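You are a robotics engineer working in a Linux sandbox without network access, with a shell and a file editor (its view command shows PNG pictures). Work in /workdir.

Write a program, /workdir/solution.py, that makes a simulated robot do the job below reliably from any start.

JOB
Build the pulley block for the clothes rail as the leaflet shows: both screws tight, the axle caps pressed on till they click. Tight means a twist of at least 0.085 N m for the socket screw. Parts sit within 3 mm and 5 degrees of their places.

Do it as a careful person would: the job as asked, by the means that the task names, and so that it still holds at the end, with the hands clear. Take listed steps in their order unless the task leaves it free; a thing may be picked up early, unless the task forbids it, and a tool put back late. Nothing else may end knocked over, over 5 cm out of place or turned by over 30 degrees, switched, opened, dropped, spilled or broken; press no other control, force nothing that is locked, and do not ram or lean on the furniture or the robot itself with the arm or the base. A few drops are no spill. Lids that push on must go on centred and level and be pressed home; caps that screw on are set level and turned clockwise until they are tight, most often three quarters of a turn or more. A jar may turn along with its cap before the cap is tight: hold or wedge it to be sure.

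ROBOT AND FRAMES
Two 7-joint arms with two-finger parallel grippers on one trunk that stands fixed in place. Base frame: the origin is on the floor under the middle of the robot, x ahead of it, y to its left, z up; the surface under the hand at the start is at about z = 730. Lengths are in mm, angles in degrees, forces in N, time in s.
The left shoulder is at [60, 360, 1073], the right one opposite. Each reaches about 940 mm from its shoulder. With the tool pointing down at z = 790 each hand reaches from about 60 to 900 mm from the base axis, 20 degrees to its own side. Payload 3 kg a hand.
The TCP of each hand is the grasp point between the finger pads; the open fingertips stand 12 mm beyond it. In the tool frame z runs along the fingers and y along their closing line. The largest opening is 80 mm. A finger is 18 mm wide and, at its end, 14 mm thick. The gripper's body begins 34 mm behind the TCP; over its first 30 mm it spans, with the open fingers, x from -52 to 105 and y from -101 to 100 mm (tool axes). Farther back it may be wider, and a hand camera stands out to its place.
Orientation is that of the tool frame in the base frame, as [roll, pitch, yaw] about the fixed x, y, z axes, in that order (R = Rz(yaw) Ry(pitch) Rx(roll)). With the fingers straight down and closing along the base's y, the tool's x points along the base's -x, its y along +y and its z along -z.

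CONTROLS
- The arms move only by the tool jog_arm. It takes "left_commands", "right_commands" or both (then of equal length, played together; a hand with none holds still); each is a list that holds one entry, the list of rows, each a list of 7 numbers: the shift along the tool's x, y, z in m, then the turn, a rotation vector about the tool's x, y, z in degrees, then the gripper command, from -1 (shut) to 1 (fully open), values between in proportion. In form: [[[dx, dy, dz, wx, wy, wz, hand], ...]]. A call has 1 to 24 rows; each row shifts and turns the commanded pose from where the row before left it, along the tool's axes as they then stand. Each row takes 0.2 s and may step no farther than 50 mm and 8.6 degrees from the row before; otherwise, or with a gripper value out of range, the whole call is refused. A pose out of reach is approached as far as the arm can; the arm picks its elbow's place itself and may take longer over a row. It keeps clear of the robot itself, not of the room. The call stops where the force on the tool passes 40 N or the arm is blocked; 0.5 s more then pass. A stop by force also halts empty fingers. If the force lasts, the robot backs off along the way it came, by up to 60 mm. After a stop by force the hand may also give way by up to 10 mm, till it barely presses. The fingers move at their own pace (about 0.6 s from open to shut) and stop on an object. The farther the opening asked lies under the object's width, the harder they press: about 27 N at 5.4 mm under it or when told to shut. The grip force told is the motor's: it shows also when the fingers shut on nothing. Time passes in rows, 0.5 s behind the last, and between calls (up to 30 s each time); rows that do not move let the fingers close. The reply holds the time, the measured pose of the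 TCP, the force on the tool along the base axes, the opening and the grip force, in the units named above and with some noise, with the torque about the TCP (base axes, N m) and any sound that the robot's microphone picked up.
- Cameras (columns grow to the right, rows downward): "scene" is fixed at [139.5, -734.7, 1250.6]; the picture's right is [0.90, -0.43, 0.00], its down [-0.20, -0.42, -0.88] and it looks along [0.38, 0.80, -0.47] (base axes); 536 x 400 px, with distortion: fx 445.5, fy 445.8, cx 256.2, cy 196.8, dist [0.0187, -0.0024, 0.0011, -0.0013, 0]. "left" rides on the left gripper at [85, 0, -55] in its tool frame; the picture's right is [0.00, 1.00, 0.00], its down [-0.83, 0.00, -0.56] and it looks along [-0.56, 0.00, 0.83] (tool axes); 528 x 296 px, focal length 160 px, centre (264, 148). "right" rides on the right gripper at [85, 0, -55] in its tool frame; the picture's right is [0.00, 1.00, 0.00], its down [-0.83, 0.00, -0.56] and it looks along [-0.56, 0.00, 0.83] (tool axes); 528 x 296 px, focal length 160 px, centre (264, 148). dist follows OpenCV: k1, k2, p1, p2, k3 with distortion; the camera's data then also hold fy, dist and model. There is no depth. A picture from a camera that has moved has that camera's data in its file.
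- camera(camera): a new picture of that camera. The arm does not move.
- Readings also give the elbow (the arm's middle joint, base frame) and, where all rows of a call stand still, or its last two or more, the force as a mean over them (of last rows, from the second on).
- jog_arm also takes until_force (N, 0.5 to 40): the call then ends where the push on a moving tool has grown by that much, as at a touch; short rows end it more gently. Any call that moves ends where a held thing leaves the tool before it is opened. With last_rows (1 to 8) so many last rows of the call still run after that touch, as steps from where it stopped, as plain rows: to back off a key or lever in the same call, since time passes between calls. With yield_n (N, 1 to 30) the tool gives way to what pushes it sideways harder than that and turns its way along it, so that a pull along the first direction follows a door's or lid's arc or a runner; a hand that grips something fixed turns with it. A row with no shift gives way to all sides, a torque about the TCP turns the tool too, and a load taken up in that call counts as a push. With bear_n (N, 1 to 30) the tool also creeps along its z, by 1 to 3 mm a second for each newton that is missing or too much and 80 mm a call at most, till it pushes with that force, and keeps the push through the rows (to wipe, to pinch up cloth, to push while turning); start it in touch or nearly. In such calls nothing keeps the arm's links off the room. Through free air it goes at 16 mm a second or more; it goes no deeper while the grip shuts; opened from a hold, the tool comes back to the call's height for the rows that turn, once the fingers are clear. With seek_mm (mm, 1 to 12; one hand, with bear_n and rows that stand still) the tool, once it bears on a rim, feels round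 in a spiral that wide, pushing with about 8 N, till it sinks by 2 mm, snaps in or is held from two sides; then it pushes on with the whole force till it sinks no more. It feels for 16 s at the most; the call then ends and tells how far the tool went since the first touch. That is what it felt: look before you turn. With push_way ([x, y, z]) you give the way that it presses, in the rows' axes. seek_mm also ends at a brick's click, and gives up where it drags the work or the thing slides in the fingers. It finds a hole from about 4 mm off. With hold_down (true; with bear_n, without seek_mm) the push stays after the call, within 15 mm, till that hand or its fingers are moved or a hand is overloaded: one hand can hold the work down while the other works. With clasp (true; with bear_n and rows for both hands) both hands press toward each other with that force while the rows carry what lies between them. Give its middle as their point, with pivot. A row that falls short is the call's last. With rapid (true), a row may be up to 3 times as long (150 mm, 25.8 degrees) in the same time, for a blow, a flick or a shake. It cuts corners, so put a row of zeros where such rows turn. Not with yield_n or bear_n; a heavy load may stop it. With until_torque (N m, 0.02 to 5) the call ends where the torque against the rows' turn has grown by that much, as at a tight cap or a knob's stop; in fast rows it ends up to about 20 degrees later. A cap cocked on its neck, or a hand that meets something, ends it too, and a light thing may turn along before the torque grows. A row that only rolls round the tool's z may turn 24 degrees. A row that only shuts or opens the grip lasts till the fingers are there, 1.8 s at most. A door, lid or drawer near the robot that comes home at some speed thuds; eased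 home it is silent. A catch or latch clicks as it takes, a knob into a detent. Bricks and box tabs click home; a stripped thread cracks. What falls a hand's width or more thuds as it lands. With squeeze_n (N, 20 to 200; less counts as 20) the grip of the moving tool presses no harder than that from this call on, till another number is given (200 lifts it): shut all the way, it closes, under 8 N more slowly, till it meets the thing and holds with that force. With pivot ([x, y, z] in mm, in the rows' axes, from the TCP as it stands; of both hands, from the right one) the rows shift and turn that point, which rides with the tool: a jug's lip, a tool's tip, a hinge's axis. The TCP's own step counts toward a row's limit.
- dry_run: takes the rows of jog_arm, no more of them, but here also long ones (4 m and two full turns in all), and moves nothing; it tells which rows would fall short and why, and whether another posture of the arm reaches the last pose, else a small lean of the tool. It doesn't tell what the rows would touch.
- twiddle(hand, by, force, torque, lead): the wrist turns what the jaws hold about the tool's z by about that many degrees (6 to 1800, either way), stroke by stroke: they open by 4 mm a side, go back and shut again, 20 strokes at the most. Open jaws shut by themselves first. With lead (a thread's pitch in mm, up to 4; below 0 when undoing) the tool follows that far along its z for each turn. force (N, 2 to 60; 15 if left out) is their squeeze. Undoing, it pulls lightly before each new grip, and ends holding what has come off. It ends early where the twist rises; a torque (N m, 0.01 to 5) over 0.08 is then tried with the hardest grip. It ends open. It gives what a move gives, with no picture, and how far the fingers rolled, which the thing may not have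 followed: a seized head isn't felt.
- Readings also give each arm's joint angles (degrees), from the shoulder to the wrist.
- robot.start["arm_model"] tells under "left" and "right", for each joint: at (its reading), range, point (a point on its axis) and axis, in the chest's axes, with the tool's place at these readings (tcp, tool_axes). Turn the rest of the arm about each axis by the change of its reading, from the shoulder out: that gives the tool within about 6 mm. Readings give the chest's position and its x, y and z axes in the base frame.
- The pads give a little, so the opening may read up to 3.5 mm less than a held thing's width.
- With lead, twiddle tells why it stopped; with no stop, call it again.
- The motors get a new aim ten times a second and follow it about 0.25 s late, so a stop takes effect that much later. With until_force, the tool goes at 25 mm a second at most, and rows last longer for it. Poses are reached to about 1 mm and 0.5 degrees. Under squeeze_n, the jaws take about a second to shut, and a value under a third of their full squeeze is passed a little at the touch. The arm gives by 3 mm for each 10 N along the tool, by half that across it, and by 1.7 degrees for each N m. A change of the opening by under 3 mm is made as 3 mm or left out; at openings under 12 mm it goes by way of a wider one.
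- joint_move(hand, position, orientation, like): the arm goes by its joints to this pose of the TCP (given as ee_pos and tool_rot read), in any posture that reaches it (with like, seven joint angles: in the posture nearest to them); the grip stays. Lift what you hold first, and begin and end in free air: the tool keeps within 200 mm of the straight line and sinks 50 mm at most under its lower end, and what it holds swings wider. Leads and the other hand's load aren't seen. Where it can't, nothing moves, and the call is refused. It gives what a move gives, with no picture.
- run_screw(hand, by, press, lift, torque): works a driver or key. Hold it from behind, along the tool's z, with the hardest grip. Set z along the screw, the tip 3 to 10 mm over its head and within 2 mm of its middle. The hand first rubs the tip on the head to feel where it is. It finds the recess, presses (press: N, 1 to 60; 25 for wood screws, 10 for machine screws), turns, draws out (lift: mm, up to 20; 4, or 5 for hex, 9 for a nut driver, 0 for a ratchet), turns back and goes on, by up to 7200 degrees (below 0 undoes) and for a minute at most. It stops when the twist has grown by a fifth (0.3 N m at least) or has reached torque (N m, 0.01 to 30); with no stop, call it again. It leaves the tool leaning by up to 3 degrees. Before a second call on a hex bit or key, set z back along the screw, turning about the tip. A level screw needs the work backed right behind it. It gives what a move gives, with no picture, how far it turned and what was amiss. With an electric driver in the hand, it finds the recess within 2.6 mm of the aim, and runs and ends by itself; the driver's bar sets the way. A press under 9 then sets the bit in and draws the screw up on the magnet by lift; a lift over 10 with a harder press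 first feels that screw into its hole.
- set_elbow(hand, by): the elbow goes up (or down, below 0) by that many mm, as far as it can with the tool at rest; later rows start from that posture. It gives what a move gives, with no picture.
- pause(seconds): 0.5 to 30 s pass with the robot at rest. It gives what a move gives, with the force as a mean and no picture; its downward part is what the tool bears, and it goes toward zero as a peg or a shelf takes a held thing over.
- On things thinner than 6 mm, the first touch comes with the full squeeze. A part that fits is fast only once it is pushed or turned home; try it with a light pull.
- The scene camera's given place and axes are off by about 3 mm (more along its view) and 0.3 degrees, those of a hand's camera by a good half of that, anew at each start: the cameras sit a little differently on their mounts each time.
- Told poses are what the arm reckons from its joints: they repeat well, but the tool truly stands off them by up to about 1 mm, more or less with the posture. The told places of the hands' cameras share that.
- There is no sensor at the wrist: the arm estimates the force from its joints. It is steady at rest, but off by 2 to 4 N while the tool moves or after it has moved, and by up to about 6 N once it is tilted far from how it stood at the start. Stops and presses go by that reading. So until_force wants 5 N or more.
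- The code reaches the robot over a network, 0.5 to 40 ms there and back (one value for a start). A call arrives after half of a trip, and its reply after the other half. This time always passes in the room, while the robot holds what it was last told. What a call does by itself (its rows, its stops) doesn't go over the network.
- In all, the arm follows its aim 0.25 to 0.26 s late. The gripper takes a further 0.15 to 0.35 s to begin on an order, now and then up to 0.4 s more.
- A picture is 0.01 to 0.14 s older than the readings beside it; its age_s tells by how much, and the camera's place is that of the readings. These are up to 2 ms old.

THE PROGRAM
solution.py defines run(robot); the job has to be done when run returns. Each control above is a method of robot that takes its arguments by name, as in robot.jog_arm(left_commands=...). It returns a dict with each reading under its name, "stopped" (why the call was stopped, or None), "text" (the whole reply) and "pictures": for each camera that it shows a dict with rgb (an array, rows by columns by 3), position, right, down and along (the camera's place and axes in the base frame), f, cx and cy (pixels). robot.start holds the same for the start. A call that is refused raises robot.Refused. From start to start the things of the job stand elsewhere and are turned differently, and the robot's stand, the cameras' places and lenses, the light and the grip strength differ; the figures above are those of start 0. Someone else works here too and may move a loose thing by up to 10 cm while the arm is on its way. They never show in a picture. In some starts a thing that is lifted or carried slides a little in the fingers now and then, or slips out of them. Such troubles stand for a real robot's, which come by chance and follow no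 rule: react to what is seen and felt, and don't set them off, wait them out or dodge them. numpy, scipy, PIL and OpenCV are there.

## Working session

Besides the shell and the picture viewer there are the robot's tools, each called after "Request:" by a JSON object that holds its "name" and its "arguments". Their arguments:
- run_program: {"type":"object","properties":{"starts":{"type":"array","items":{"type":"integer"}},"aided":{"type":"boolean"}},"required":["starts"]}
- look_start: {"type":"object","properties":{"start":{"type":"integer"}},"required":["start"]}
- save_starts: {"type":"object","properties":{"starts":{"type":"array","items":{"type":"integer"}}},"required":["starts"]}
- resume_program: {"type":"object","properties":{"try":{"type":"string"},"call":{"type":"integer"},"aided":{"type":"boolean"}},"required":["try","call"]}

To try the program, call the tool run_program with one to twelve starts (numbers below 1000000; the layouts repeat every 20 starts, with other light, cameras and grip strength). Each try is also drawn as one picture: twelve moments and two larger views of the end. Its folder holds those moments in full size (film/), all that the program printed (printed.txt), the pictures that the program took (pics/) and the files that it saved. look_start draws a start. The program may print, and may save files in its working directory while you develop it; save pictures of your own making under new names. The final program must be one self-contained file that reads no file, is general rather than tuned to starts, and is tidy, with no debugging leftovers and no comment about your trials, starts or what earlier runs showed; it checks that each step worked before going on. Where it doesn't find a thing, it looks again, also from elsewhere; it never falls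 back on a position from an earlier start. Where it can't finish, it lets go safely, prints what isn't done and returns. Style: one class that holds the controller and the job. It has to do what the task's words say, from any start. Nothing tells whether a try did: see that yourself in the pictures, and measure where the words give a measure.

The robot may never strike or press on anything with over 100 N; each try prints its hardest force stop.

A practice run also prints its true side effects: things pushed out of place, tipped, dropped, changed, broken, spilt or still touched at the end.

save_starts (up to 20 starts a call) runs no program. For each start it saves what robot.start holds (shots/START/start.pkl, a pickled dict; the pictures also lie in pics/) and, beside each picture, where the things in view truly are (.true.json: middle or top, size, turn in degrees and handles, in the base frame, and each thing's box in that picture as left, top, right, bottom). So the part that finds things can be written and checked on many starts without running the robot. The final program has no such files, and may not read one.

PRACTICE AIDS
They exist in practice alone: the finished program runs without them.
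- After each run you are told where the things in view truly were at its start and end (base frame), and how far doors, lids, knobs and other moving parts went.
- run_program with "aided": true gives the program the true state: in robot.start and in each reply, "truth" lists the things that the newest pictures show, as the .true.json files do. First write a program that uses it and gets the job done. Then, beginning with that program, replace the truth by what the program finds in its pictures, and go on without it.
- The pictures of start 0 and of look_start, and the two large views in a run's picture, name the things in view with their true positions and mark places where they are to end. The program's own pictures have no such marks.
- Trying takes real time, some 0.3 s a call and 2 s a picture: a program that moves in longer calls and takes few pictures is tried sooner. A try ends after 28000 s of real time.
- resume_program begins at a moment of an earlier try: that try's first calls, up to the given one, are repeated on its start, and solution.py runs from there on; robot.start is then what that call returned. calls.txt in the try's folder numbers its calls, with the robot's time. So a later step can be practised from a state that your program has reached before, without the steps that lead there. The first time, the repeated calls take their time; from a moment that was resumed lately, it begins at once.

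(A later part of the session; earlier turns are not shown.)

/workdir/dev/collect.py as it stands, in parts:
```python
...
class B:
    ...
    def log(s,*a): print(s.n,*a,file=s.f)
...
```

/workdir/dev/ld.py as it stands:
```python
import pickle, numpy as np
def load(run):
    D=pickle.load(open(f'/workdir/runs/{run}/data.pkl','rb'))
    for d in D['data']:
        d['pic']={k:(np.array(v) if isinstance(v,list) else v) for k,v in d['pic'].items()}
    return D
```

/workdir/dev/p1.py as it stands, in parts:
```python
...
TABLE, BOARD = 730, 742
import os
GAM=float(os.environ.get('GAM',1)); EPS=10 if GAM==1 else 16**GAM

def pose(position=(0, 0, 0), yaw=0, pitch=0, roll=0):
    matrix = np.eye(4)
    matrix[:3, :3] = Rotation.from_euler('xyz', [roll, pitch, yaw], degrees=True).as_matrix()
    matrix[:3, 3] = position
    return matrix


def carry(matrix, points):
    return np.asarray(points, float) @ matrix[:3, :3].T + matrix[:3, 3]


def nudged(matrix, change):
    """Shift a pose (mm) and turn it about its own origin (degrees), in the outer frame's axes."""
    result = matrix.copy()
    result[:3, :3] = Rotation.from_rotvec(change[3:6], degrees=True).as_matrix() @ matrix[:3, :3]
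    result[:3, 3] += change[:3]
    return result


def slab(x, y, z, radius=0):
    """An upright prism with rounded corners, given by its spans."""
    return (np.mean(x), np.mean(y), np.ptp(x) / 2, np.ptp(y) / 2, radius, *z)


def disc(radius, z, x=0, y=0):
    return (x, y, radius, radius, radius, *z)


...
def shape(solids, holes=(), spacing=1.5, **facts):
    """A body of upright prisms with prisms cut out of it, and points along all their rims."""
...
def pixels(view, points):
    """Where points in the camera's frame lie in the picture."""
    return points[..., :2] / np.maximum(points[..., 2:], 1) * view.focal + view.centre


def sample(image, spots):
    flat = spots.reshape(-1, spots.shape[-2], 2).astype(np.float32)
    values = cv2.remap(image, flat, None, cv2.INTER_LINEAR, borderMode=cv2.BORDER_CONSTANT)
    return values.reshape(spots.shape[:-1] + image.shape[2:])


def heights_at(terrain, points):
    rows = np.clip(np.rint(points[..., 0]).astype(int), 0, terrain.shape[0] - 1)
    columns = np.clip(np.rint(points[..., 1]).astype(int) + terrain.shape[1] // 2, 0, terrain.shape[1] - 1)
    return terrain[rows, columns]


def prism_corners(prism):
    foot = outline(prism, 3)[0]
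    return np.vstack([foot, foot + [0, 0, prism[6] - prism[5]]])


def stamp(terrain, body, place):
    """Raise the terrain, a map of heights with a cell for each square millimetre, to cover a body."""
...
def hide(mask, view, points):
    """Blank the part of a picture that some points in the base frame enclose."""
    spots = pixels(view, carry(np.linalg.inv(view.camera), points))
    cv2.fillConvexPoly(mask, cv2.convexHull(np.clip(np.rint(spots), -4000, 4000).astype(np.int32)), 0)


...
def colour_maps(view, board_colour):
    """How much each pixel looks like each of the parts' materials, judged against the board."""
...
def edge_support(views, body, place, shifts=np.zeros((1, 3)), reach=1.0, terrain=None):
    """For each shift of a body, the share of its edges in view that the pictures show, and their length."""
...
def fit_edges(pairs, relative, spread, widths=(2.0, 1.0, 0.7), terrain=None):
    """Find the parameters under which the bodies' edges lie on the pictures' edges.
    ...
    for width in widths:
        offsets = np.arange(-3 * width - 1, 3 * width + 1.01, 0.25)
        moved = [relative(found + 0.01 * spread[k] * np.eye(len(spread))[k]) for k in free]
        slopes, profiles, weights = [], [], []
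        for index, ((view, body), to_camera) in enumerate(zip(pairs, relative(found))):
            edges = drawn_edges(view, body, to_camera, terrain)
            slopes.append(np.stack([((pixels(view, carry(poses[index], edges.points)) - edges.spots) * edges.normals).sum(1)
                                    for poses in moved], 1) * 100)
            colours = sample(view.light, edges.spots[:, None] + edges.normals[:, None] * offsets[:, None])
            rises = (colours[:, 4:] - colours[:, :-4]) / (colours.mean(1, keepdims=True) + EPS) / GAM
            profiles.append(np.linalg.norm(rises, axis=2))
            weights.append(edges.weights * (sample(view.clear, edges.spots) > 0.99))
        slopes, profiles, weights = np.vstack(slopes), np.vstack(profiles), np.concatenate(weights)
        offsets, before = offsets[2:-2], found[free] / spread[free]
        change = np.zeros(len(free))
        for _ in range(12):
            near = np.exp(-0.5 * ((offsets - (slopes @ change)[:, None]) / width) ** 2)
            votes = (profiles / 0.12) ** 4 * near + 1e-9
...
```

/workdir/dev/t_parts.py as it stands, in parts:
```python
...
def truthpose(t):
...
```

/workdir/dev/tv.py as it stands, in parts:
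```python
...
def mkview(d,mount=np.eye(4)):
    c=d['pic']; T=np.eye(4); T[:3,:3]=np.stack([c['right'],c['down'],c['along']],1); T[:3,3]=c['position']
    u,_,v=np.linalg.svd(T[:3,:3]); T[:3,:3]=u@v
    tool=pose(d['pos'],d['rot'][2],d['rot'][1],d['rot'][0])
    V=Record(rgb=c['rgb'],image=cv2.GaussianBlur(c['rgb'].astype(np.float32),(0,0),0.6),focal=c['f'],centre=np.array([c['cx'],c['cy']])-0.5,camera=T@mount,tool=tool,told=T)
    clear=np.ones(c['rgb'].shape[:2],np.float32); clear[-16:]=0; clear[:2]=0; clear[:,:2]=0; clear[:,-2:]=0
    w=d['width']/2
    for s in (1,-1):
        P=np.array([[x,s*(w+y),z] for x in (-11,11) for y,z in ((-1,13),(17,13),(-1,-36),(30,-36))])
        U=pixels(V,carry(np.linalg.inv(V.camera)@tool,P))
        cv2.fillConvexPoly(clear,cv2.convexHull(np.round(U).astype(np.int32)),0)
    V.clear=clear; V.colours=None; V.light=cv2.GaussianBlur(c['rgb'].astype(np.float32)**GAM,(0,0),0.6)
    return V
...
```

```bash
cd /workdir/dev && python - <<'E'
s=open('p1.py').read()
s=s.replace("import os\nGAM=float(os.environ.get('GAM',1)); EPS=10 if GAM==1 else 16**GAM\n","\n")
s=s.replace("sample(view.light, edges","sample(view.image, edges").replace("+ EPS) / GAM","+ 10)")
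s+='''

def lean_of(place):
    """The angle between a pose's z axis and the vertical."""
    return np.degrees(np.arccos(np.clip(place[2, 2], -1, 1)))


def grid(span, step):
    marks = np.arange(-(span // step), span // step + 1) * step
    return np.array([(x, y, 0.0) for x in marks for y in marks])


def settle_on_edges(views, body, place, spread, terrain):
    """Refine a pose; gives it with the share and the length of its edges that the pictures show."""
    spread = [*spread[:5], 0 if body.round and lean_of(place) % 180 < 1 else spread[5]]
    change = fit_edges([(view, body) for view in views],
                       lambda change: [np.linalg.inv(view.camera) @ nudged(place, change) for view in views],
                       spread, terrain=terrain)
    place = nudged(place, change)
    share, length = edge_support(views, body, place, terrain=terrain)
    return Record(body=body, place=place, share=share[0], length=length[0], merit=(share[0] - 0.3) * length[0] ** 0.5)


def confirm(views, body, place, terrain, span=3):
    """Find a body within a few millimetres of a pose that it is expected to have."""
    shifts = grid(span, 1)
    best = shifts[np.argmax(edge_support(views, body, place, shifts, terrain=terrain)[0])]
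    return settle_on_edges(views, body, nudged(place, [*best, 0, 0, 0]), [2, 2, 0.5, 0, 0, 3], terrain)


def recognise(views, body, near, terrain, span):
    """Find how a body rests near a point: standing, lying, upside down or leaning on something."""
    ground = cv2.erode(terrain, np.ones((5, 5)))
    uneven = np.ptp(heights_at(terrain, near + grid(body.radius + 3, 3))) > 3
    step = np.mean([np.linalg.norm(view.camera[:3, 3] - near) / view.focal for view in views]) * 1.5
    shifts, guesses = grid(span, step), []
    for stable, attitude in [(True, a) for a in body.rests] + [(False, a) for a in body.leans if uneven]:
        rims, places = carry(attitude, body.rims), near - carry(attitude, body.middle) + shifts
        places[:, 2] = (heights_at(ground, rims[::2] + places[:, None]) - rims[::2, 2]).max(1)
        place = nudged(attitude, [*np.median(places, 0), 0, 0, 0])
        share, length = edge_support(views, body, place, places - place[:3, 3], reach=1.8)
        merits = (share - 0.3) * length ** 0.5
        guesses.append((merits.max(), stable, nudged(attitude, [*places[np.argmax(merits)], 0, 0, 0])))
    guesses.sort(key=lambda guess: -guess[0])
    fits = [settle_on_edges(views, body, place, [3, 3, 0.5, 0, 0, 8], terrain)
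            for _, _, place in [guess for guess in guesses if guess[1]][:4]]
    for _, _, place in [guess for guess in guesses if not guess[1]][:4]:
        fit = settle_on_edges(views, body, place, [3, 3, 3, 8, 8, 8], terrain)
        fit.merit *= 0.92
        if min(abs(lean_of(fit.place) - lean_of(rest)) for rest in body.rests) > 8:
            fits.append(fit)
    fits.sort(key=lambda fit: -fit.merit)
    fits[0].rivals = fits[1:]  # DEV
    return fits[0]


def colour_peaks(views, body, area, terrain, known, count):
    """The cells of an area (rows by columns of base points, 3 mm apart) most like a body in colour."""
    total, seen = np.zeros(area.shape[:2], np.float32), np.zeros(area.shape[:2], np.float32)
    for view in views:
        colour = view.colours[body.colour].copy()
        for other in known:
            if other.body.colour == body.colour:
                for prism in other.body.solids:
                    hide(colour, view, carry(other.place, prism_corners(prism + [0, 0, 3, 3, 3, -2, 2])))
        spots = pixels(view, carry(np.linalg.inv(view.camera), area))
        weight = sample(view.clear, spots) / (((area - view.camera[:3, 3]) ** 2).sum(-1) / 300 ** 2)
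        total += sample(colour, spots) * weight
        seen += weight
    likeness = total / (seen + 0.05)
    size = min(body.radius, 25) / 3
    likeness = cv2.GaussianBlur(likeness, (0, 0), 0.55 * size) - 0.5 * cv2.GaussianBlur(likeness, (0, 0), 1.5 * size)
    peaks = []
    while len(peaks) < count and likeness.max() > 0.06:
        peaks.append(area[np.unravel_index(np.argmax(likeness), likeness.shape)])
        likeness[np.linalg.norm(area - peaks[-1], axis=2) < 1.3 * body.radius] = 0
    return peaks
'''
open('p1.py','w').write(s)
s=open('tv.py').read()
s=s.replace("; V.light=cv2.GaussianBlur(c['rgb'].astype(np.float32)**GAM,(0,0),0.6)","")
open('tv.py','w').write(s)
E
cat > shapes.py <<'E'
from p1 import *
def attitudes(leans, step=20, turn=360):
    return [pose(yaw=yaw, pitch=lean) for lean in leans for yaw in (range(0, turn, step) if lean % 180 else [0])]

def part(name, colour, solids, holes, rests, leans, middle=(0, 0, 0), round=True, **facts):
    return shape(solids, holes, name=name, colour=colour, rests=rests, leans=leans, middle=middle, round=round, **facts)

def sheave(name, colour, r):
    return part(name, colour, [disc(r, (5.7, 7.5)), disc(r, (-7.5, -5.7)), disc(r - 6, (-5.7, 5.7))], [disc(8.2, (-7.5, 7.5))],
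                attitudes([0]) + attitudes([90], 15, 180), attitudes([15, 30, 48], 30))
PLATE = slab((-26, 26), (-87, 91), (-6, 6), 14)
AXLE_HOLES = [disc(5.2, (-6, 6), y=25), disc(5.2, (-6, 6), y=-25)]
LOWER = shape([PLATE], AXLE_HOLES + [disc(3, (-6, 2), y=71), disc(3, (-6, 2), y=-65), disc(10.5, (2, 6), y=-65),
                                    slab((-15.3, 15.3), (55.3, 87.5), (2, 6))], spacing=2, colour='black', round=False)
UPPER = shape([PLATE], AXLE_HOLES + [disc(3.3, (-6, 6), y=71), disc(3.3, (-6, 6), y=-65)], spacing=2, colour='wood', round=False)
def eye(yc=32.5,R=15,r=8,t=3.5,z=0):
  return part('hanging eye','blue',[slab((-15, 15), (-15, 15), (-11, 11)), disc(R, (z-t, z+t), y=yc)], [disc(3.3, (-11, 11)), disc(r, (z-t, z+t), y=yc)],
     [pose(yaw=y,pitch=p) for y in range(0,360,15) for p in (0,90)], [pose(yaw=y,roll=r) for y in range(0,360,15) for r in (-17,20)],middle=(0,11,0),round=False)
P = {
 'axle': part('axle','steel',[disc(5, (-23, 23))],[],attitudes([90],10,180),attitudes([70],15)),
 'socket screw': part('screw','steel',[disc(3, (-23, 17)), disc(5, (17, 23))], [disc(2.6, (19, 23))],attitudes([87],10),attitudes([70,108],15)),
 'flanged bush': part('bush','yellow',[disc(12, (-8.75, -6.75)), disc(8, (-6.75, 8.75))], [disc(5.2, (-8.75, 8.75))],attitudes([0,104,180]),attitudes([20,40,75,140],30)),
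 'large sheave': sheave('large','white',25), 'small sheave': sheave('small','red',20),
 'spacer': part('spacer','blue',[disc(9.8, (-11, 11))], [disc(3.3, (-11, 11))],attitudes([0])+attitudes([90],15,180),attitudes([25,60],30)),
 'axle cap': part('cap','black',[disc(9.3, (-6.5, 4.5)), disc(8, (4.5, 6.5))], [disc(5, (-6.5, 3))],attitudes([0,90,180]),attitudes([30,60,120,150],30)),
 'hanging eye': eye(),
 'hex screwdriver': part('driver','yellow',[disc(13.3, (-28, 35)), disc(11, (35, 40)), disc(8,(-40,-28)), disc(3, (-98, -40))],[],attitudes([86],10),[]),
}
BENCH = shape([slab((-215, 155), (-289, 291), (730, 742)),
               slab((-39, 39), (-45, 46), (742, 748)), slab((-9, 9), (-96, 100), (742, 748)),
               slab((82, 114), (-72, 75), (742, 752)),
               slab((-95, -10), (153, 179), (742, 762)), slab((-45, 35), (-177, -151), (742, 762)),
               slab((50, 80), (-269, -239), (742, 790))], spacing=4, colour=None)
E
cat > t_det.py <<'E'
from t_cal2 import *
from shapes import *
from t_parts import truthpose
import pickle
CAL=pickle.load(open('cal.pkl','rb'))
def scene(r):
    D=load(r); F=pose((*CAL[r,'left'][1][:2,3]/2+CAL[r,'right'][1][:2,3]/2,0))
    known=[Record(body=BENCH,place=F),Record(body=LOWER,place=F@pose((0,0,748))),Record(body=UPPER,place=F@pose((98,0,758))),Record(body=P['hex screwdriver'],place=F@pose((65,-254,844)))]
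    known+=[Record(body=P['axle'],place=F@pose((x,166,769))) for x in (-25,-80)]+[Record(body=P['socket screw'],place=F@pose((x,-164,769))) for x in (-30,20)]
    ter=np.full((1100,1400),730,np.float32)
    for k in known: stamp(ter,k.body,k.place)
    bal={}
    def view(d):
        h=d['hand']; V=mkview(d,CAL[r,h][0])
        if h not in bal:
            u=pixels(V,carry(np.linalg.inv(V.camera)@F,np.array([[x,y,742] for x in range(-200,150,10) for y in range(-280,281,10)])))
            b=np.log(sample(V.image,u)+6)[sample(V.clear,u)>.99]; bal[h]=np.median(b-b[:,1:2],0)
        V.colours=colour_maps(V,bal[h]); return V
    return D,F,known,ter,view
def desc(f): return '%s lean %3.0f share %.2f len %3.0f merit %.1f'%(np.round(f.place[:3,3]),lean_of(f.place),f.share,f.length,f.merit)
if __name__=='__main__':
  for r in sys.argv[2:]:
    D,F,known,ter,view=scene(r); print(r)
    Vs=[view(d) for d in D['data'] if d['tag']=='survey']
    if sys.argv[1]=='s':
      xs,ys=np.meshgrid(np.arange(-228,200,3.),np.arange(-480,481,3.),indexing='ij'); area=carry(F,np.stack([xs,ys,0*xs],-1)); area[...,2]=cv2.erode(heights_at(ter,area),np.ones((13,13)))+8
      for n,cnt in (('hanging eye',1),('large sheave',1),('small sheave',1),('spacer',1),('flanged bush',2),('axle cap',2)):
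        t0=time.time(); fits=[]
        for p in colour_peaks(Vs,P[n],area,ter,known,cnt+2):
            near=sorted(Vs,key=lambda V:np.linalg.norm(V.camera[:3,3]-p)+1000*(sample(V.clear,pixels(V,carry(np.linalg.inv(V.camera),p[None])))[0]<.9))[:2]
            fits.append(recognise(near,P[n],p,ter,8))
        fits.sort(key=lambda f:-f.merit)
        for i,f in enumerate(fits):
            e=min((np.linalg.norm(truthpose(t)[:3,3]-f.place[:3,3]),t['tilt']) for t in D['truth'] if t['name']==n)
            print('  %-13s'%n,'*' if i<cnt else ' ',desc(f),'err %.1f tilt %d'%e,'%.1fs'%(time.time()-t0) if i==0 else '')
        known+=fits[:cnt]
    else:
      ds=D['data']
      for d0,d in zip(ds,ds[1:]):
        n=d['tag'][:-6]
        if d0['tag']!=n+' high' or n in ('axle','socket screw'): continue
        t=min([t for t in D['truth'] if t['name']==n],key=lambda t:np.hypot(*(np.array(t['centre'][:2])-d['pos'][:2]))); T=truthpose(t); t0=time.time()
        f=recognise([view(d0),view(d)],P[n],carry(T,P[n].middle)+[2,-2,0],ter,6)
        print('  %-13s'%n,desc(f),'err %.1f tilt %d'%(np.linalg.norm(T[:3,3]-f.place[:3,3]),t['tilt']),[(round(lean_of(g.place)),round(float(g.merit),1)) for g in f.rivals[:3]],'%.1fs'%(time.time()-t0))
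E
python t_det.py s 011_start24 011_start25 011_start29 011_start32;python t_det.py c 011_start24 011_start25 011_start29 011_start32
```

```text
011_start24
  hanging eye   * [465. -84. 753.] lean   0 share 0.68 len 505 merit 8.6 err 0.2 tilt 0 1.8s
  hanging eye     [548. 206. 745.] lean  90 share 0.29 len 357 merit -0.2 err 301.4 tilt 0 
  large sheave  * [599. 224. 738.] lean   0 share 0.68 len 330 merit 7.0 err 1.7 tilt 0 2.2s
  large sheave    [ 675. -123.  792.] lean  58 share 0.23 len 289 merit -1.1 err 359.7 tilt 0 
  large sheave    [ 678. -148.  787.] lean  59 share 0.19 len 275 merit -1.6 err 383.7 tilt 0 
  small sheave  * [661.  33. 749.] lean   0 share 0.76 len 240 merit 7.1 err 1.3 tilt 0 1.7s
  small sheave    [655.  18. 754.] lean  14 share 0.31 len 244 merit 0.2 err 16.1 tilt 0 
  small sheave    [663.  17. 749.] lean   0 share 0.31 len 242 merit 0.1 err 16.0 tilt 0 
  spacer        * [540. 213. 739.] lean  90 share 0.66 len 165 merit 4.6 err 1.3 tilt 90 0.3s
  spacer          [536. 212. 747.] lean  60 share 0.47 len 163 merit 1.9 err 7.4 tilt 90 
  spacer          [560. 223. 740.] lean  90 share 0.26 len 140 merit -0.5 err 23.2 tilt 90 
  flanged bush  * [372. -64. 750.] lean   0 share 0.74 len 272 merit 7.3 err 1.6 tilt 0 0.7s
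  flanged bush  * [375. -62. 750.] lean   0 share 0.52 len 267 merit 3.6 err 4.9 tilt 0 
  flanged bush    [370. -69. 751.] lean 104 share 0.52 len 233 merit 3.4 err 4.6 tilt 0 
  flanged bush    [425. 129. 751.] lean   0 share 0.64 len  99 merit 3.4 err 1.6 tilt 0 
  axle cap      * [ 426. -318.  747.] lean   0 share 0.77 len 119 merit 5.1 err 1.3 tilt 0 0.4s
  axle cap      * [ 431. -235.  747.] lean   0 share 0.72 len 129 merit 4.8 err 1.3 tilt 0 
  axle cap        [ 647. -333.  751.] lean  90 share 0.25 len  74 merit -0.5 err 221.9 tilt 0 
  axle cap        [ 644. -310.  751.] lean  90 share 0.10 len  77 merit -1.8 err 217.7 tilt 0 
011_start25
  hanging eye   * [ 594. -202.  753.] lean   0 share 0.69 len 435 merit 8.2 err 2.3 tilt 0 3.8s
  hanging eye     [ 651. -234.  753.] lean   0 share 0.34 len 416 merit 0.7 err 67.3 tilt 0 
  hanging eye     [459. 302. 757.] lean  90 share 0.24 len 158 merit -0.7 err 520.0 tilt 0 
  large sheave  * [730.  16. 785.] lean  59 share 0.20 len 258 merit -1.4 err 333.8 tilt 26 2.7s
  large sheave    [714.  53. 777.] lean  27 share 0.21 len 406 merit -1.7 err 295.1 tilt 26 
  large sheave    [727.   1. 789.] lean  63 share 0.19 len 267 merit -1.7 err 348.9 tilt 26 
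  small sheave  * [737. 181. 749.] lean   0 share 0.77 len 224 merit 7.0 err 1.1 tilt 0 1.2s
  small sheave    [726. 184. 762.] lean  90 share 0.48 len 246 merit 2.8 err 17.3 tilt 0 
  small sheave    [750. 186. 749.] lean   0 share 0.38 len 219 merit 1.2 err 13.4 tilt 0 
  spacer        * [452. 286. 753.] lean   0 share 0.69 len  81 merit 3.5 err 1.2 tilt 0 0.2s
  spacer          [452. 287. 753.] lean   0 share 0.69 len  81 merit 3.5 err 1.2 tilt 0 
  spacer          [462. 298. 752.] lean  90 share 0.37 len  77 merit 0.6 err 14.9 tilt 0 
  flanged bush  * [441. 158. 750.] lean   0 share 0.66 len 243 merit 5.6 err 0.6 tilt 0 0.5s
  flanged bush  * [443. 152. 752.] lean 104 share 0.49 len 219 merit 2.8 err 6.7 tilt 0 
  flanged bush    [435. 158. 752.] lean 104 share 0.45 len 189 merit 2.0 err 5.8 tilt 0 
  flanged bush    [505. 373. 740.] lean 104 share 0.48 len  81 merit 1.7 err 5.6 tilt 0 
  axle cap      * [433. -18. 749.] lean   0 share 0.74 len 151 merit 5.3 err 0.5 tilt 0 0.6s
  axle cap      * [ 488. -231.  751.] lean  90 share 0.74 len  61 merit 3.4 err 3.4 tilt 0 
  axle cap        [454. 309. 748.] lean 180 share 0.38 len  83 merit 0.8 err 327.4 tilt 0 
  axle cap        [456. 317. 751.] lean  90 share 0.23 len  52 merit -0.5 err 335.6 tilt 0 
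011_start29
  hanging eye   * [ 499. -265.  751.] lean   0 share 0.59 len 463 merit 6.2 err 2.9 tilt 0 1.9s
  hanging eye     [ 411. -329.  757.] lean  90 share 0.27 len 271 merit -0.6 err 107.3 tilt 0 
  large sheave  * [638. 221. 738.] lean   0 share 0.73 len 272 merit 7.1 err 1.3 tilt 0 1.0s
  large sheave    [765. 156. 755.] lean  90 share 0.28 len 237 merit -0.4 err 144.5 tilt 0 
  large sheave    [765. 200. 755.] lean  90 share 0.23 len 239 merit -1.0 err 131.0 tilt 0 
  small sheave  * [667. 145. 749.] lean   0 share 0.82 len 232 merit 7.9 err 0.9 tilt 0 1.3s
  small sheave    [652. 142. 762.] lean  90 share 0.45 len 239 merit 2.4 err 19.7 tilt 0 
  small sheave    [671. 158. 749.] lean   0 share 0.43 len 233 merit 2.0 err 13.4 tilt 0 
  spacer        * [ 414. -312.  752.] lean   0 share 0.52 len 139 merit 2.6 err 2.5 tilt 0 0.2s
  spacer          [ 409. -309.  753.] lean   0 share 0.53 len 135 merit 2.6 err 3.5 tilt 0 
  spacer          [ 409. -310.  753.] lean   0 share 0.53 len 135 merit 2.6 err 3.1 tilt 0 
  flanged bush  * [407.  24. 751.] lean   0 share 0.75 len 233 merit 6.9 err 2.1 tilt 0 0.6s
  flanged bush  * [404.  25. 751.] lean   0 share 0.67 len 235 merit 5.7 err 1.5 tilt 0 
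  flanged bush    [487.  23. 751.] lean   0 share 0.68 len 168 merit 4.9 err 2.3 tilt 0 
  flanged bush    [484.  18. 751.] lean 104 share 0.61 len 144 merit 3.8 err 6.0 tilt 0 
  axle cap      * [ 378. -141.  748.] lean   0 share 0.58 len 158 merit 3.6 err 2.0 tilt 0 0.6s
  axle cap      * [ 452. -427.  736.] lean 180 share 0.69 len  72 merit 3.3 err 1.3 tilt 180 
  axle cap        [ 411. -302.  751.] lean  90 share 0.41 len 121 merit 1.2 err 131.2 tilt 180 
  axle cap        [ 635. -333.  751.] lean  90 share 0.32 len  74 merit 0.1 err 206.2 tilt 180 
011_start32
  hanging eye   * [ 390. -159.  752.] lean   0 share 0.72 len 442 merit 8.8 err 1.8 tilt 0 1.9s
  hanging eye     [ 321. -105.  756.] lean  90 share 0.25 len 389 merit -1.0 err 86.9 tilt 0 
  large sheave  * [618.  83. 750.] lean   0 share 0.75 len 276 merit 7.5 err 1.4 tilt 0 1.6s
  large sheave    [728. 212. 738.] lean   0 share 0.24 len 219 merit -1.0 err 171.2 tilt 0 
  large sheave    [ 626. -101.  788.] lean  59 share 0.18 len 272 merit -1.8 err 187.1 tilt 0 
  small sheave  * [607. 284. 738.] lean   0 share 0.80 len 273 merit 8.2 err 1.1 tilt 0 1.3s
  small sheave    [604. 274. 749.] lean  48 share 0.55 len 201 merit 3.2 err 14.9 tilt 0 
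  small sheave    [620. 308. 738.] lean   0 share 0.32 len 267 merit 0.4 err 28.4 tilt 0 
  spacer        * [ 322. -126.  751.] lean   0 share 0.76 len 218 merit 6.7 err 1.8 tilt 0 0.3s
  spacer          [ 322. -121.  755.] lean   0 share 0.59 len 223 merit 4.4 err 5.5 tilt 0 
  spacer          [ 322. -119.  752.] lean   0 share 0.41 len 219 merit 1.7 err 7.4 tilt 0 
  flanged bush  * [368. -15. 749.] lean   0 share 0.77 len 214 merit 6.9 err 1.6 tilt 0 0.8s
  flanged bush  * [473. 254. 743.] lean  38 share 0.69 len 130 merit 4.0 err 2.5 tilt 36 
  flanged bush    [365. -23. 752.] lean 104 share 0.49 len 193 merit 2.6 err 7.6 tilt 0 
  flanged bush    [368.  -2. 752.] lean 104 share 0.38 len 180 merit 1.1 err 13.9 tilt 0 
  axle cap      * [ 370. -233.  747.] lean   0 share 0.80 len 135 merit 5.8 err 1.3 tilt 0 0.4s
  axle cap      * [ 354. -312.  751.] lean  90 share 0.70 len  68 merit 3.3 err 2.9 tilt 0 
  axle cap        [ 596. -285.  751.] lean  90 share 0.23 len  51 merit -0.5 err 232.4 tilt 0 
  axle cap        [ 585. -269.  751.] lean  90 share 0.15 len  95 merit -1.5 err 217.8 tilt 0 
011_start24
  flanged bush  [424. 129. 750.] lean   0 share 0.69 len 314 merit 6.8 err 1.6 tilt 0 [(180, 3.8), (104, 2.9), (104, 2.5)] 0.2s
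  large sheave  [598. 225. 739.] lean   0 share 0.61 len 544 merit 7.2 err 1.3 tilt 0 [(90, -1.9), (90, -1.9), (90, -2.2)] 0.4s
  flanged bush  [374. -64. 750.] lean   0 share 0.68 len 324 merit 6.8 err 1.9 tilt 0 [(104, 3.8), (104, 3.7), (104, 3.2)] 0.4s
  small sheave  [661.  34. 749.] lean   0 share 0.76 len 453 merit 9.9 err 1.4 tilt 0 [(90, 0.3), (90, -0.0), (90, -0.8)] 0.3s
  hanging eye   [467. -84. 752.] lean   0 share 0.67 len 731 merit 10.1 err 1.5 tilt 0 [(0, 10.1), (0, 4.6), (90, 1.7)] 0.7s
  spacer        [540. 213. 739.] lean  90 share 0.64 len 167 merit 4.4 err 0.8 tilt 90 [(90, 4.4), (90, 4.4), (90, 4.4)] 0.1s
  axle cap      [ 425. -318.  749.] lean   0 share 0.74 len 178 merit 5.9 err 0.8 tilt 0 [(90, 5.6), (90, 5.4), (90, 5.3)] 0.1s
  axle cap      [ 430. -236.  749.] lean   0 share 0.72 len 179 merit 5.6 err 1.7 tilt 0 [(90, 5.1), (90, 5.1), (90, 4.7)] 0.1s
011_start25
  flanged bush  [440. 158. 750.] lean   0 share 0.73 len 303 merit 7.5 err 1.1 tilt 0 [(104, 4.3), (104, 4.1), (104, 3.6)] 0.2s
  large sheave  [696. 346. 747.] lean  22 share 0.55 len 547 merit 5.5 err 0.8 tilt 26 [(23, 5.5), (23, 5.5), (23, 5.5)] 1.0s
  flanged bush  [500. 369. 739.] lean   0 share 0.72 len 307 merit 7.4 err 1.2 tilt 0 [(104, 3.9), (104, 3.8), (104, 3.7)] 0.2s
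  small sheave  [737. 182. 750.] lean   0 share 0.78 len 440 merit 10.1 err 1.0 tilt 0 [(90, 0.8), (90, 0.7), (90, 0.1)] 0.3s
  spacer        [452. 286. 752.] lean   0 share 0.74 len 232 merit 6.7 err 1.1 tilt 0 [(90, 2.8), (90, 2.7), (90, 2.7)] 0.1s
  hanging eye   [ 594. -202.  753.] lean   0 share 0.75 len 671 merit 11.6 err 2.1 tilt 0 [(0, 11.6), (0, 11.6), (20, 5.2)] 1.5s
  axle cap      [ 490. -233.  748.] lean   0 share 0.63 len 180 merit 4.4 err 1.3 tilt 0 [(22, 3.9), (171, 3.7), (90, 3.7)] 0.3s
  axle cap      [434. -18. 748.] lean   0 share 0.71 len 180 merit 5.5 err 1.0 tilt 0 [(180, 4.6), (90, 4.5), (90, 4.4)] 0.1s
011_start29
  flanged bush  [404.  24. 750.] lean   0 share 0.70 len 310 merit 7.0 err 1.0 tilt 0 [(104, 4.1), (104, 4.1), (104, 3.8)] 0.2s
  large sheave  [635. 220. 740.] lean   0 share 0.70 len 537 merit 9.2 err 3.2 tilt 0 [(90, -1.3), (90, -1.8), (90, -1.9)] 0.4s
  flanged bush  [485.  24. 750.] lean   0 share 0.71 len 307 merit 7.1 err 0.3 tilt 0 [(180, 4.8), (104, 3.9), (104, 3.5)] 0.2s
  small sheave  [666. 145. 751.] lean   0 share 0.81 len 471 merit 11.1 err 1.6 tilt 0 [(90, 0.2), (90, 0.1), (90, 0.1)] 0.3s
  hanging eye   [ 498. -265.  753.] lean   0 share 0.72 len 725 merit 11.3 err 1.3 tilt 0 [(0, 11.3), (10, 7.9), (9, 6.6)] 1.3s
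  spacer        [ 413. -312.  752.] lean   0 share 0.74 len 235 merit 6.7 err 1.7 tilt 0 [(90, 2.7), (90, 2.7), (90, 2.7)] 0.1s
  axle cap      [ 452. -427.  737.] lean 180 share 0.54 len 224 merit 3.6 err 1.7 tilt 180 [(0, 2.3), (90, 2.2), (90, 2.2)] 0.1s
  axle cap      [ 381. -143.  748.] lean   0 share 0.69 len 184 merit 5.3 err 1.4 tilt 0 [(180, 4.3), (90, 4.3), (90, 4.0)] 0.2s
011_start32
  flanged bush  [473. 254. 744.] lean  39 share 0.74 len 307 merit 7.1 err 1.8 tilt 36 [(38, 6.8), (38, 6.8), (38, 6.8)] 0.4s
  large sheave  [618.  84. 750.] lean   0 share 0.74 len 532 merit 10.0 err 1.5 tilt 0 [(90, -2.3), (90, -2.4), (90, -3.1)] 0.4s
  flanged bush  [368. -14. 750.] lean   0 share 0.79 len 328 merit 8.8 err 1.8 tilt 0 [(104, 5.0), (104, 4.4), (104, 4.3)] 0.2s
  small sheave  [607. 285. 737.] lean   0 share 0.78 len 476 merit 10.4 err 1.5 tilt 0 [(90, 0.7), (90, 0.7), (90, 0.6)] 0.3s
  hanging eye   [ 390. -160.  754.] lean   0 share 0.48 len 680 merit 4.7 err 2.0 tilt 0 [(0, 4.7), (0, 1.1), (0, 0.9)] 0.7s
  spacer        [ 321. -127.  752.] lean   0 share 0.79 len 230 merit 7.4 err 1.3 tilt 0 [(10, 5.4), (90, 3.5), (90, 3.5)] 0.2s
  axle cap      [ 354. -313.  748.] lean   0 share 0.74 len 177 merit 5.8 err 1.1 tilt 0 [(90, 5.2), (90, 4.8), (90, 4.6)] 0.1s
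  axle cap      [ 369. -234.  748.] lean   0 share 0.75 len 167 merit 5.8 err 1.2 tilt 0 [(90, 5.3), (90, 5.3), (90, 5.1)] 0.1s
```

```bash
cd /workdir
ls runs/010_start0 runs/009_start0; cut -c1-230 runs/010_start0/log.txt | head -70
```

```text
runs/009_start0:
calls.txt
film
film.png
log.txt
pics
printed.txt
solution.py

runs/010_start0:
calls.txt
film
film.png
log.txt
pics
printed.txt
solution.py
1 move r [ 306.  -115.4  849.4] err [ 0.  -0.4 -0.6] [ 0.1 -0.2 -0.2] F [1.5, 0.9, -0.2] w 36.4 0.1 t 177.9 
2 move r [ 305.9 -114.8  756. ] err [-0.1  0.2  0.5] [0.1 0.2 0.2] F [-0.2, 2.0, 0.6] w 36.4 0.1 t 179.4 
3 still {} r [ 305.8 -115.3  756. ] [179.9, 0.0, -180.0] F [0.4, 1.5, 1.4] w 18.0 27.3 t 180.6 
4 move r [ 306.6 -115.6  825.2] err [ 0.6 -0.6  0.2] [0.  0.2 0.2] F [0.6, -0.4, 0.3] w 18.0 27.0 t 181.9 
5 cam right 
6 move r [474.7  25.4 824.2] err [-0.3  0.4 -0.8] [-0.2  0.3  0.1] F [0.5, -0.3, -0.3] w 18.0 27.1 t 183.4 
7 move r [475.1  25.5 809.5] err [0.1 0.5 0.5] [-0.  -0.  -0.1] F [-0.5, -0.3, -0.1] w 18.0 27.3 t 184.2 
8 cam right 
9 move r [475.3  25.1 799.4] err [0.3 0.1 4.4] [-0.1 -0.   0. ] F [-0.5, 0.1, 1.0] w 18.0 27.0 t 186.3 stopped in row 7 (right hand): the force on the tool changed by as much as was asked; the commanded pose now lies on the row's 
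9    M [0.01, -0.14, 0.05] [([475.0, 25.0, 792.0], -176.0, 1), ([483.0, -209.0, 748.0], 33.0, 0)]
10 still {'bear_n': 10} r [475.8  25.7 799.2] [-179.8, -0.2, -179.9] F [-0.6, -0.1, 9.8] w 18.0 26.6 t 188.0 
10    M [-0.12, -0.11, -0.03] [([476.0, 26.0, 791.0], -176.0, 1), ([483.0, -209.0, 748.0], 33.0, 0)]
11 still {'bear_n': 16} r [475.9  25.8 798. ] [-179.8, -0.1, 180.0] F [-1.2, -1.3, 14.1] w 18.0 26.7 t 189.8 heard: snap
11    M [-0.22, -0.14, 0.03] [([476.0, 26.0, 790.0], -176.0, 1), ([483.0, -209.0, 748.0], 33.0, 0)]
12 still {'bear_n': 22} r [476.3  25.8 797.9] [-179.9, 0.0, 180.0] F [-0.8, -1.3, 21.1] w 18.0 27.1 t 191.5 
12    M [-0.25, -0.08, 0.04] [([476.0, 26.0, 790.0], -176.0, 1), ([483.0, -209.0, 748.0], 33.0, 0)]
13 still {'bear_n': 28} r [476.7  25.9 797.8] [-179.9, 0.0, 180.0] F [-1.8, -3.1, 27.2] w 18.0 26.6 t 193.2 
13    M [-0.24, -0.03, 0.04] [([477.0, 26.0, 790.0], -176.0, 2), ([483.0, -209.0, 748.0], 33.0, 0)]
14 cam right 
15 move r [477.1  25.2 797.9] err [ 0.4 -0.7 -1.4] [ 0.3 -0.1  0.3] F [-1.3, -2.6, 24.8] w 18.0 27.3 t 194.4 
15    M [-0.23, -0.2, -0.02] [([477.0, 25.0, 790.0], -176.0, 3), ([483.0, -209.0, 748.0], 33.0, 0)]
16 still {} r [476.6  24.5 798.2] [-179.9, 0.0, -179.7] F [-0.8, 0.9, -1.0] w 30.0 0.1 t 196.7 
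17 move r [473.1  24.  822.4] err [ -1.9  -1.  -12.6] [ 0.  -0.1  0.4] F [0.1, 0.5, 0.2] w 30.0 0.1 t 197.4 
18 cam right 
18    M [-0.02, -0.05, -0.1] [([476.0, 24.0, 791.0], -176.0, 2), ([483.0, -209.0, 748.0], 33.0, 0)]
19 move r [ 483.  -209.1  849.7] err [ 0.  -0.1 -0.3] [-0.1  0.2  0.3] F [-0.6, 0.6, -0.7] w 36.0 0.0 t 200.3 
20 move r [ 482.6 -208.1  755.7] err [-0.4  0.9  0.2] [-0.1 -0.  -0.3] F [-0.9, -0.8, 0.5] w 36.0 0.1 t 201.9 
21 still {} r [ 482.6 -208.3  755.7] [179.8, -0.2, -90.0] F [-0.7, -0.5, 0.2] w 18.2 27.0 t 203.2 
22 move r [ 482.6 -208.6  825.2] err [-0.4  0.4  0.2] [-0.1 -0.  -0.2] F [0.0, 0.6, 0.4] w 18.2 27.2 t 204.6 
23 cam right 
24 move r [475.6 -24.1 826.5] err [0.6 0.9 1.5] [ 0.2 -0.2  0. ] F [-2.0, 0.2, -0.2] w 18.2 27.2 t 207.6 
25 move r [475.6 -25.1 808. ] err [ 0.6 -0.1 -1. ] [-0.2  0.2 -0.4] F [-1.8, 0.5, 0.2] w 18.2 26.6 t 208.5 
26 cam right 
27 move r [475.7 -25.1 799.1] err [ 0.7 -0.1  4.1] [-0.2  0.1 -0.4] F [-0.9, 0.6, 2.0] w 18.2 27.1 t 210.4 stopped in row 7 (right hand): the force on the tool changed by as much as was asked; the commanded pose now lies on the ro
27    M [-0.1, -0.2, -0.01] [([476.0, 24.0, 791.0], -176.0, 1), ([475.0, -25.0, 792.0], -57.0, 0)]
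28 still {'bear_n': 10} r [476.  -24.9 798.8] [179.8, 0.2, 179.6] F [-2.2, 0.9, 10.1] w 18.2 26.8 t 212.2 
28    M [-0.11, -0.18, -0.05] [([476.0, 24.0, 791.0], -176.0, 0), ([475.0, -25.0, 792.0], -57.0, 0)]
29 still {'bear_n': 16} r [476.8 -24.3 797.2] [179.9, 0.3, 179.5] F [-1.7, -1.0, 16.2] w 18.4 26.7 t 213.9 heard: snap
29    M [-0.24, -0.19, 0.02] [([476.0, 25.0, 791.0], -176.0, 0), ([476.0, -24.0, 790.0], -57.0, 1)]
30 still {'bear_n': 22} r [476.9 -24.5 796.2] [-179.9, 0.2, 179.5] F [-3.4, -1.8, 21.7] w 18.4 27.6 t 215.6 
30    M [-0.48, -0.05, 0.02] [([476.0, 25.0, 791.0], -175.0, 1), ([476.0, -24.0, 790.0], -57.0, 1)]
31 still {'bear_n': 28} r [477.  -24.3 796.2] [-179.8, 0.1, 179.5] F [-4.8, -2.9, 29.0] w 18.4 27.5 t 217.3 
31    M [-0.61, 0.05, 0.06] [([476.0, 25.0, 791.0], -176.0, 1), ([476.0, -24.0, 790.0], -57.0, 1)]
32 cam right 
33 move r [477.2 -24.3 796.2] err [ 0.2  0.  -1.5] [ 0.1 -0.1  0. ] F [-2.6, -1.0, 26.1] w 18.2 27.7 t 218.5 
33    M [-0.46, -0.06, 0.04] [([476.0, 25.0, 791.0], -176.0, 1), ([476.0, -24.0, 790.0], -56.0, 2)]
34 still {} r [476.9 -24.6 796.4] [-179.9, 0.2, 179.5] F [-1.6, 0.5, -1.1] w 30.2 0.1 t 220.6 
35 move r [473.3 -26.2 822.8] err [ -1.7  -1.2 -12.2] [ 0.3  0.3 -0. ] F [-0.5, 1.2, -1.0] w 30.2 0.0 t 221.3 
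36 cam right 
36    M [-0.02, -0.1, 0.01] [([476.0, 25.0, 791.0], -176.0, 1), ([476.0, -25.0, 791.0], -56.0, 0)]
37 move r [475.2 -65.7 930.2] err [ 0.2 -0.7  0.2] [ 0.2 -0.2  0.2] F [0.2, 0.6, -1.1] w 50.2 0.1 t 222.7 
38 move r [ 541.1 -253.5  910.3] err [1.1 1.5 0.3] [ 0.2 -0.1  0.2] F [-1.3, -0.1, 0.1] w 50.2 0.0 t 225.0 
39 move r [ 540.2 -255.9  858.3] err [ 0.2 -0.9 -0.7] [-0.   0.  -0.1] F [-0.6, -0.1, -0.9] w 50.2 0.1 t 226.1 
40 still {} r [ 540.2 -255.8  858.4] [179.9, 0.2, -157.4] F [-0.8, 0.2, -0.8] w 25.6 26.7 t 228.0 
41 move r [ 539.6 -255.8  928.9] err [-0.4 -0.8 -1.1] [0. 0. 0.] F [0.0, 0.0, -0.2] w 25.6 26.6 t 229.5 
42 cam right 
42    M [0.04, -0.17, 0.04] [([475.0, -65.0, 772.0], -90.0, 0), ([475.0, 71.0, 772.0], -90.0, 0), ([539.0, -255.0, 886.0], -90.0, 1)]
43 move r [ 540.2 -255.5  905.8] err [ 0.2 -0.5 -0.2] [ 0.  -0.1 -0.1] F [0.3, 0.0, 0.6] w 25.6 26.8 t 230.4 
44 cam right 
45 move r [ 540.2 -255.2  858.7] err [ 0.2 -0.2  3.7] [-0.   0.  -0.1] F [-0.6, -0.9, 0.2] w 25.6 26.7 t 233.8 stopped in row 13 (right hand): the force on the tool changed by as much as was asked; the commanded pose now lies on t
45    M [0.16, -0.13, 0.08] [([475.0, -65.0, 772.0], -90.0, 0), ([475.0, 71.0, 772.0], -90.0, 0), ([540.0, -255.0, 815.0], -90.0, 1)]
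46 still {} r [ 540.  -256.   858.5] [179.9, 0.2, -157.4] F [-0.1, -0.6, -0.2] w 49.6 0.0 t 235.7 
47 move r [ 539.9 -256.1  929.3] err [-0.1 -1.1 -0.7] [0. 0. 0.] F [0.2, 0.1, -0.3] w 49.6 0.0 t 237.0 
47    M [0.03, -0.13, -0.17] [([475.0, -65.0, 772.0], -90.0, 0), ([475.0, 71.0, 772.0], -90.0, 0), ([540.0, -254.0, 815.0], -90.0, 0)]
```

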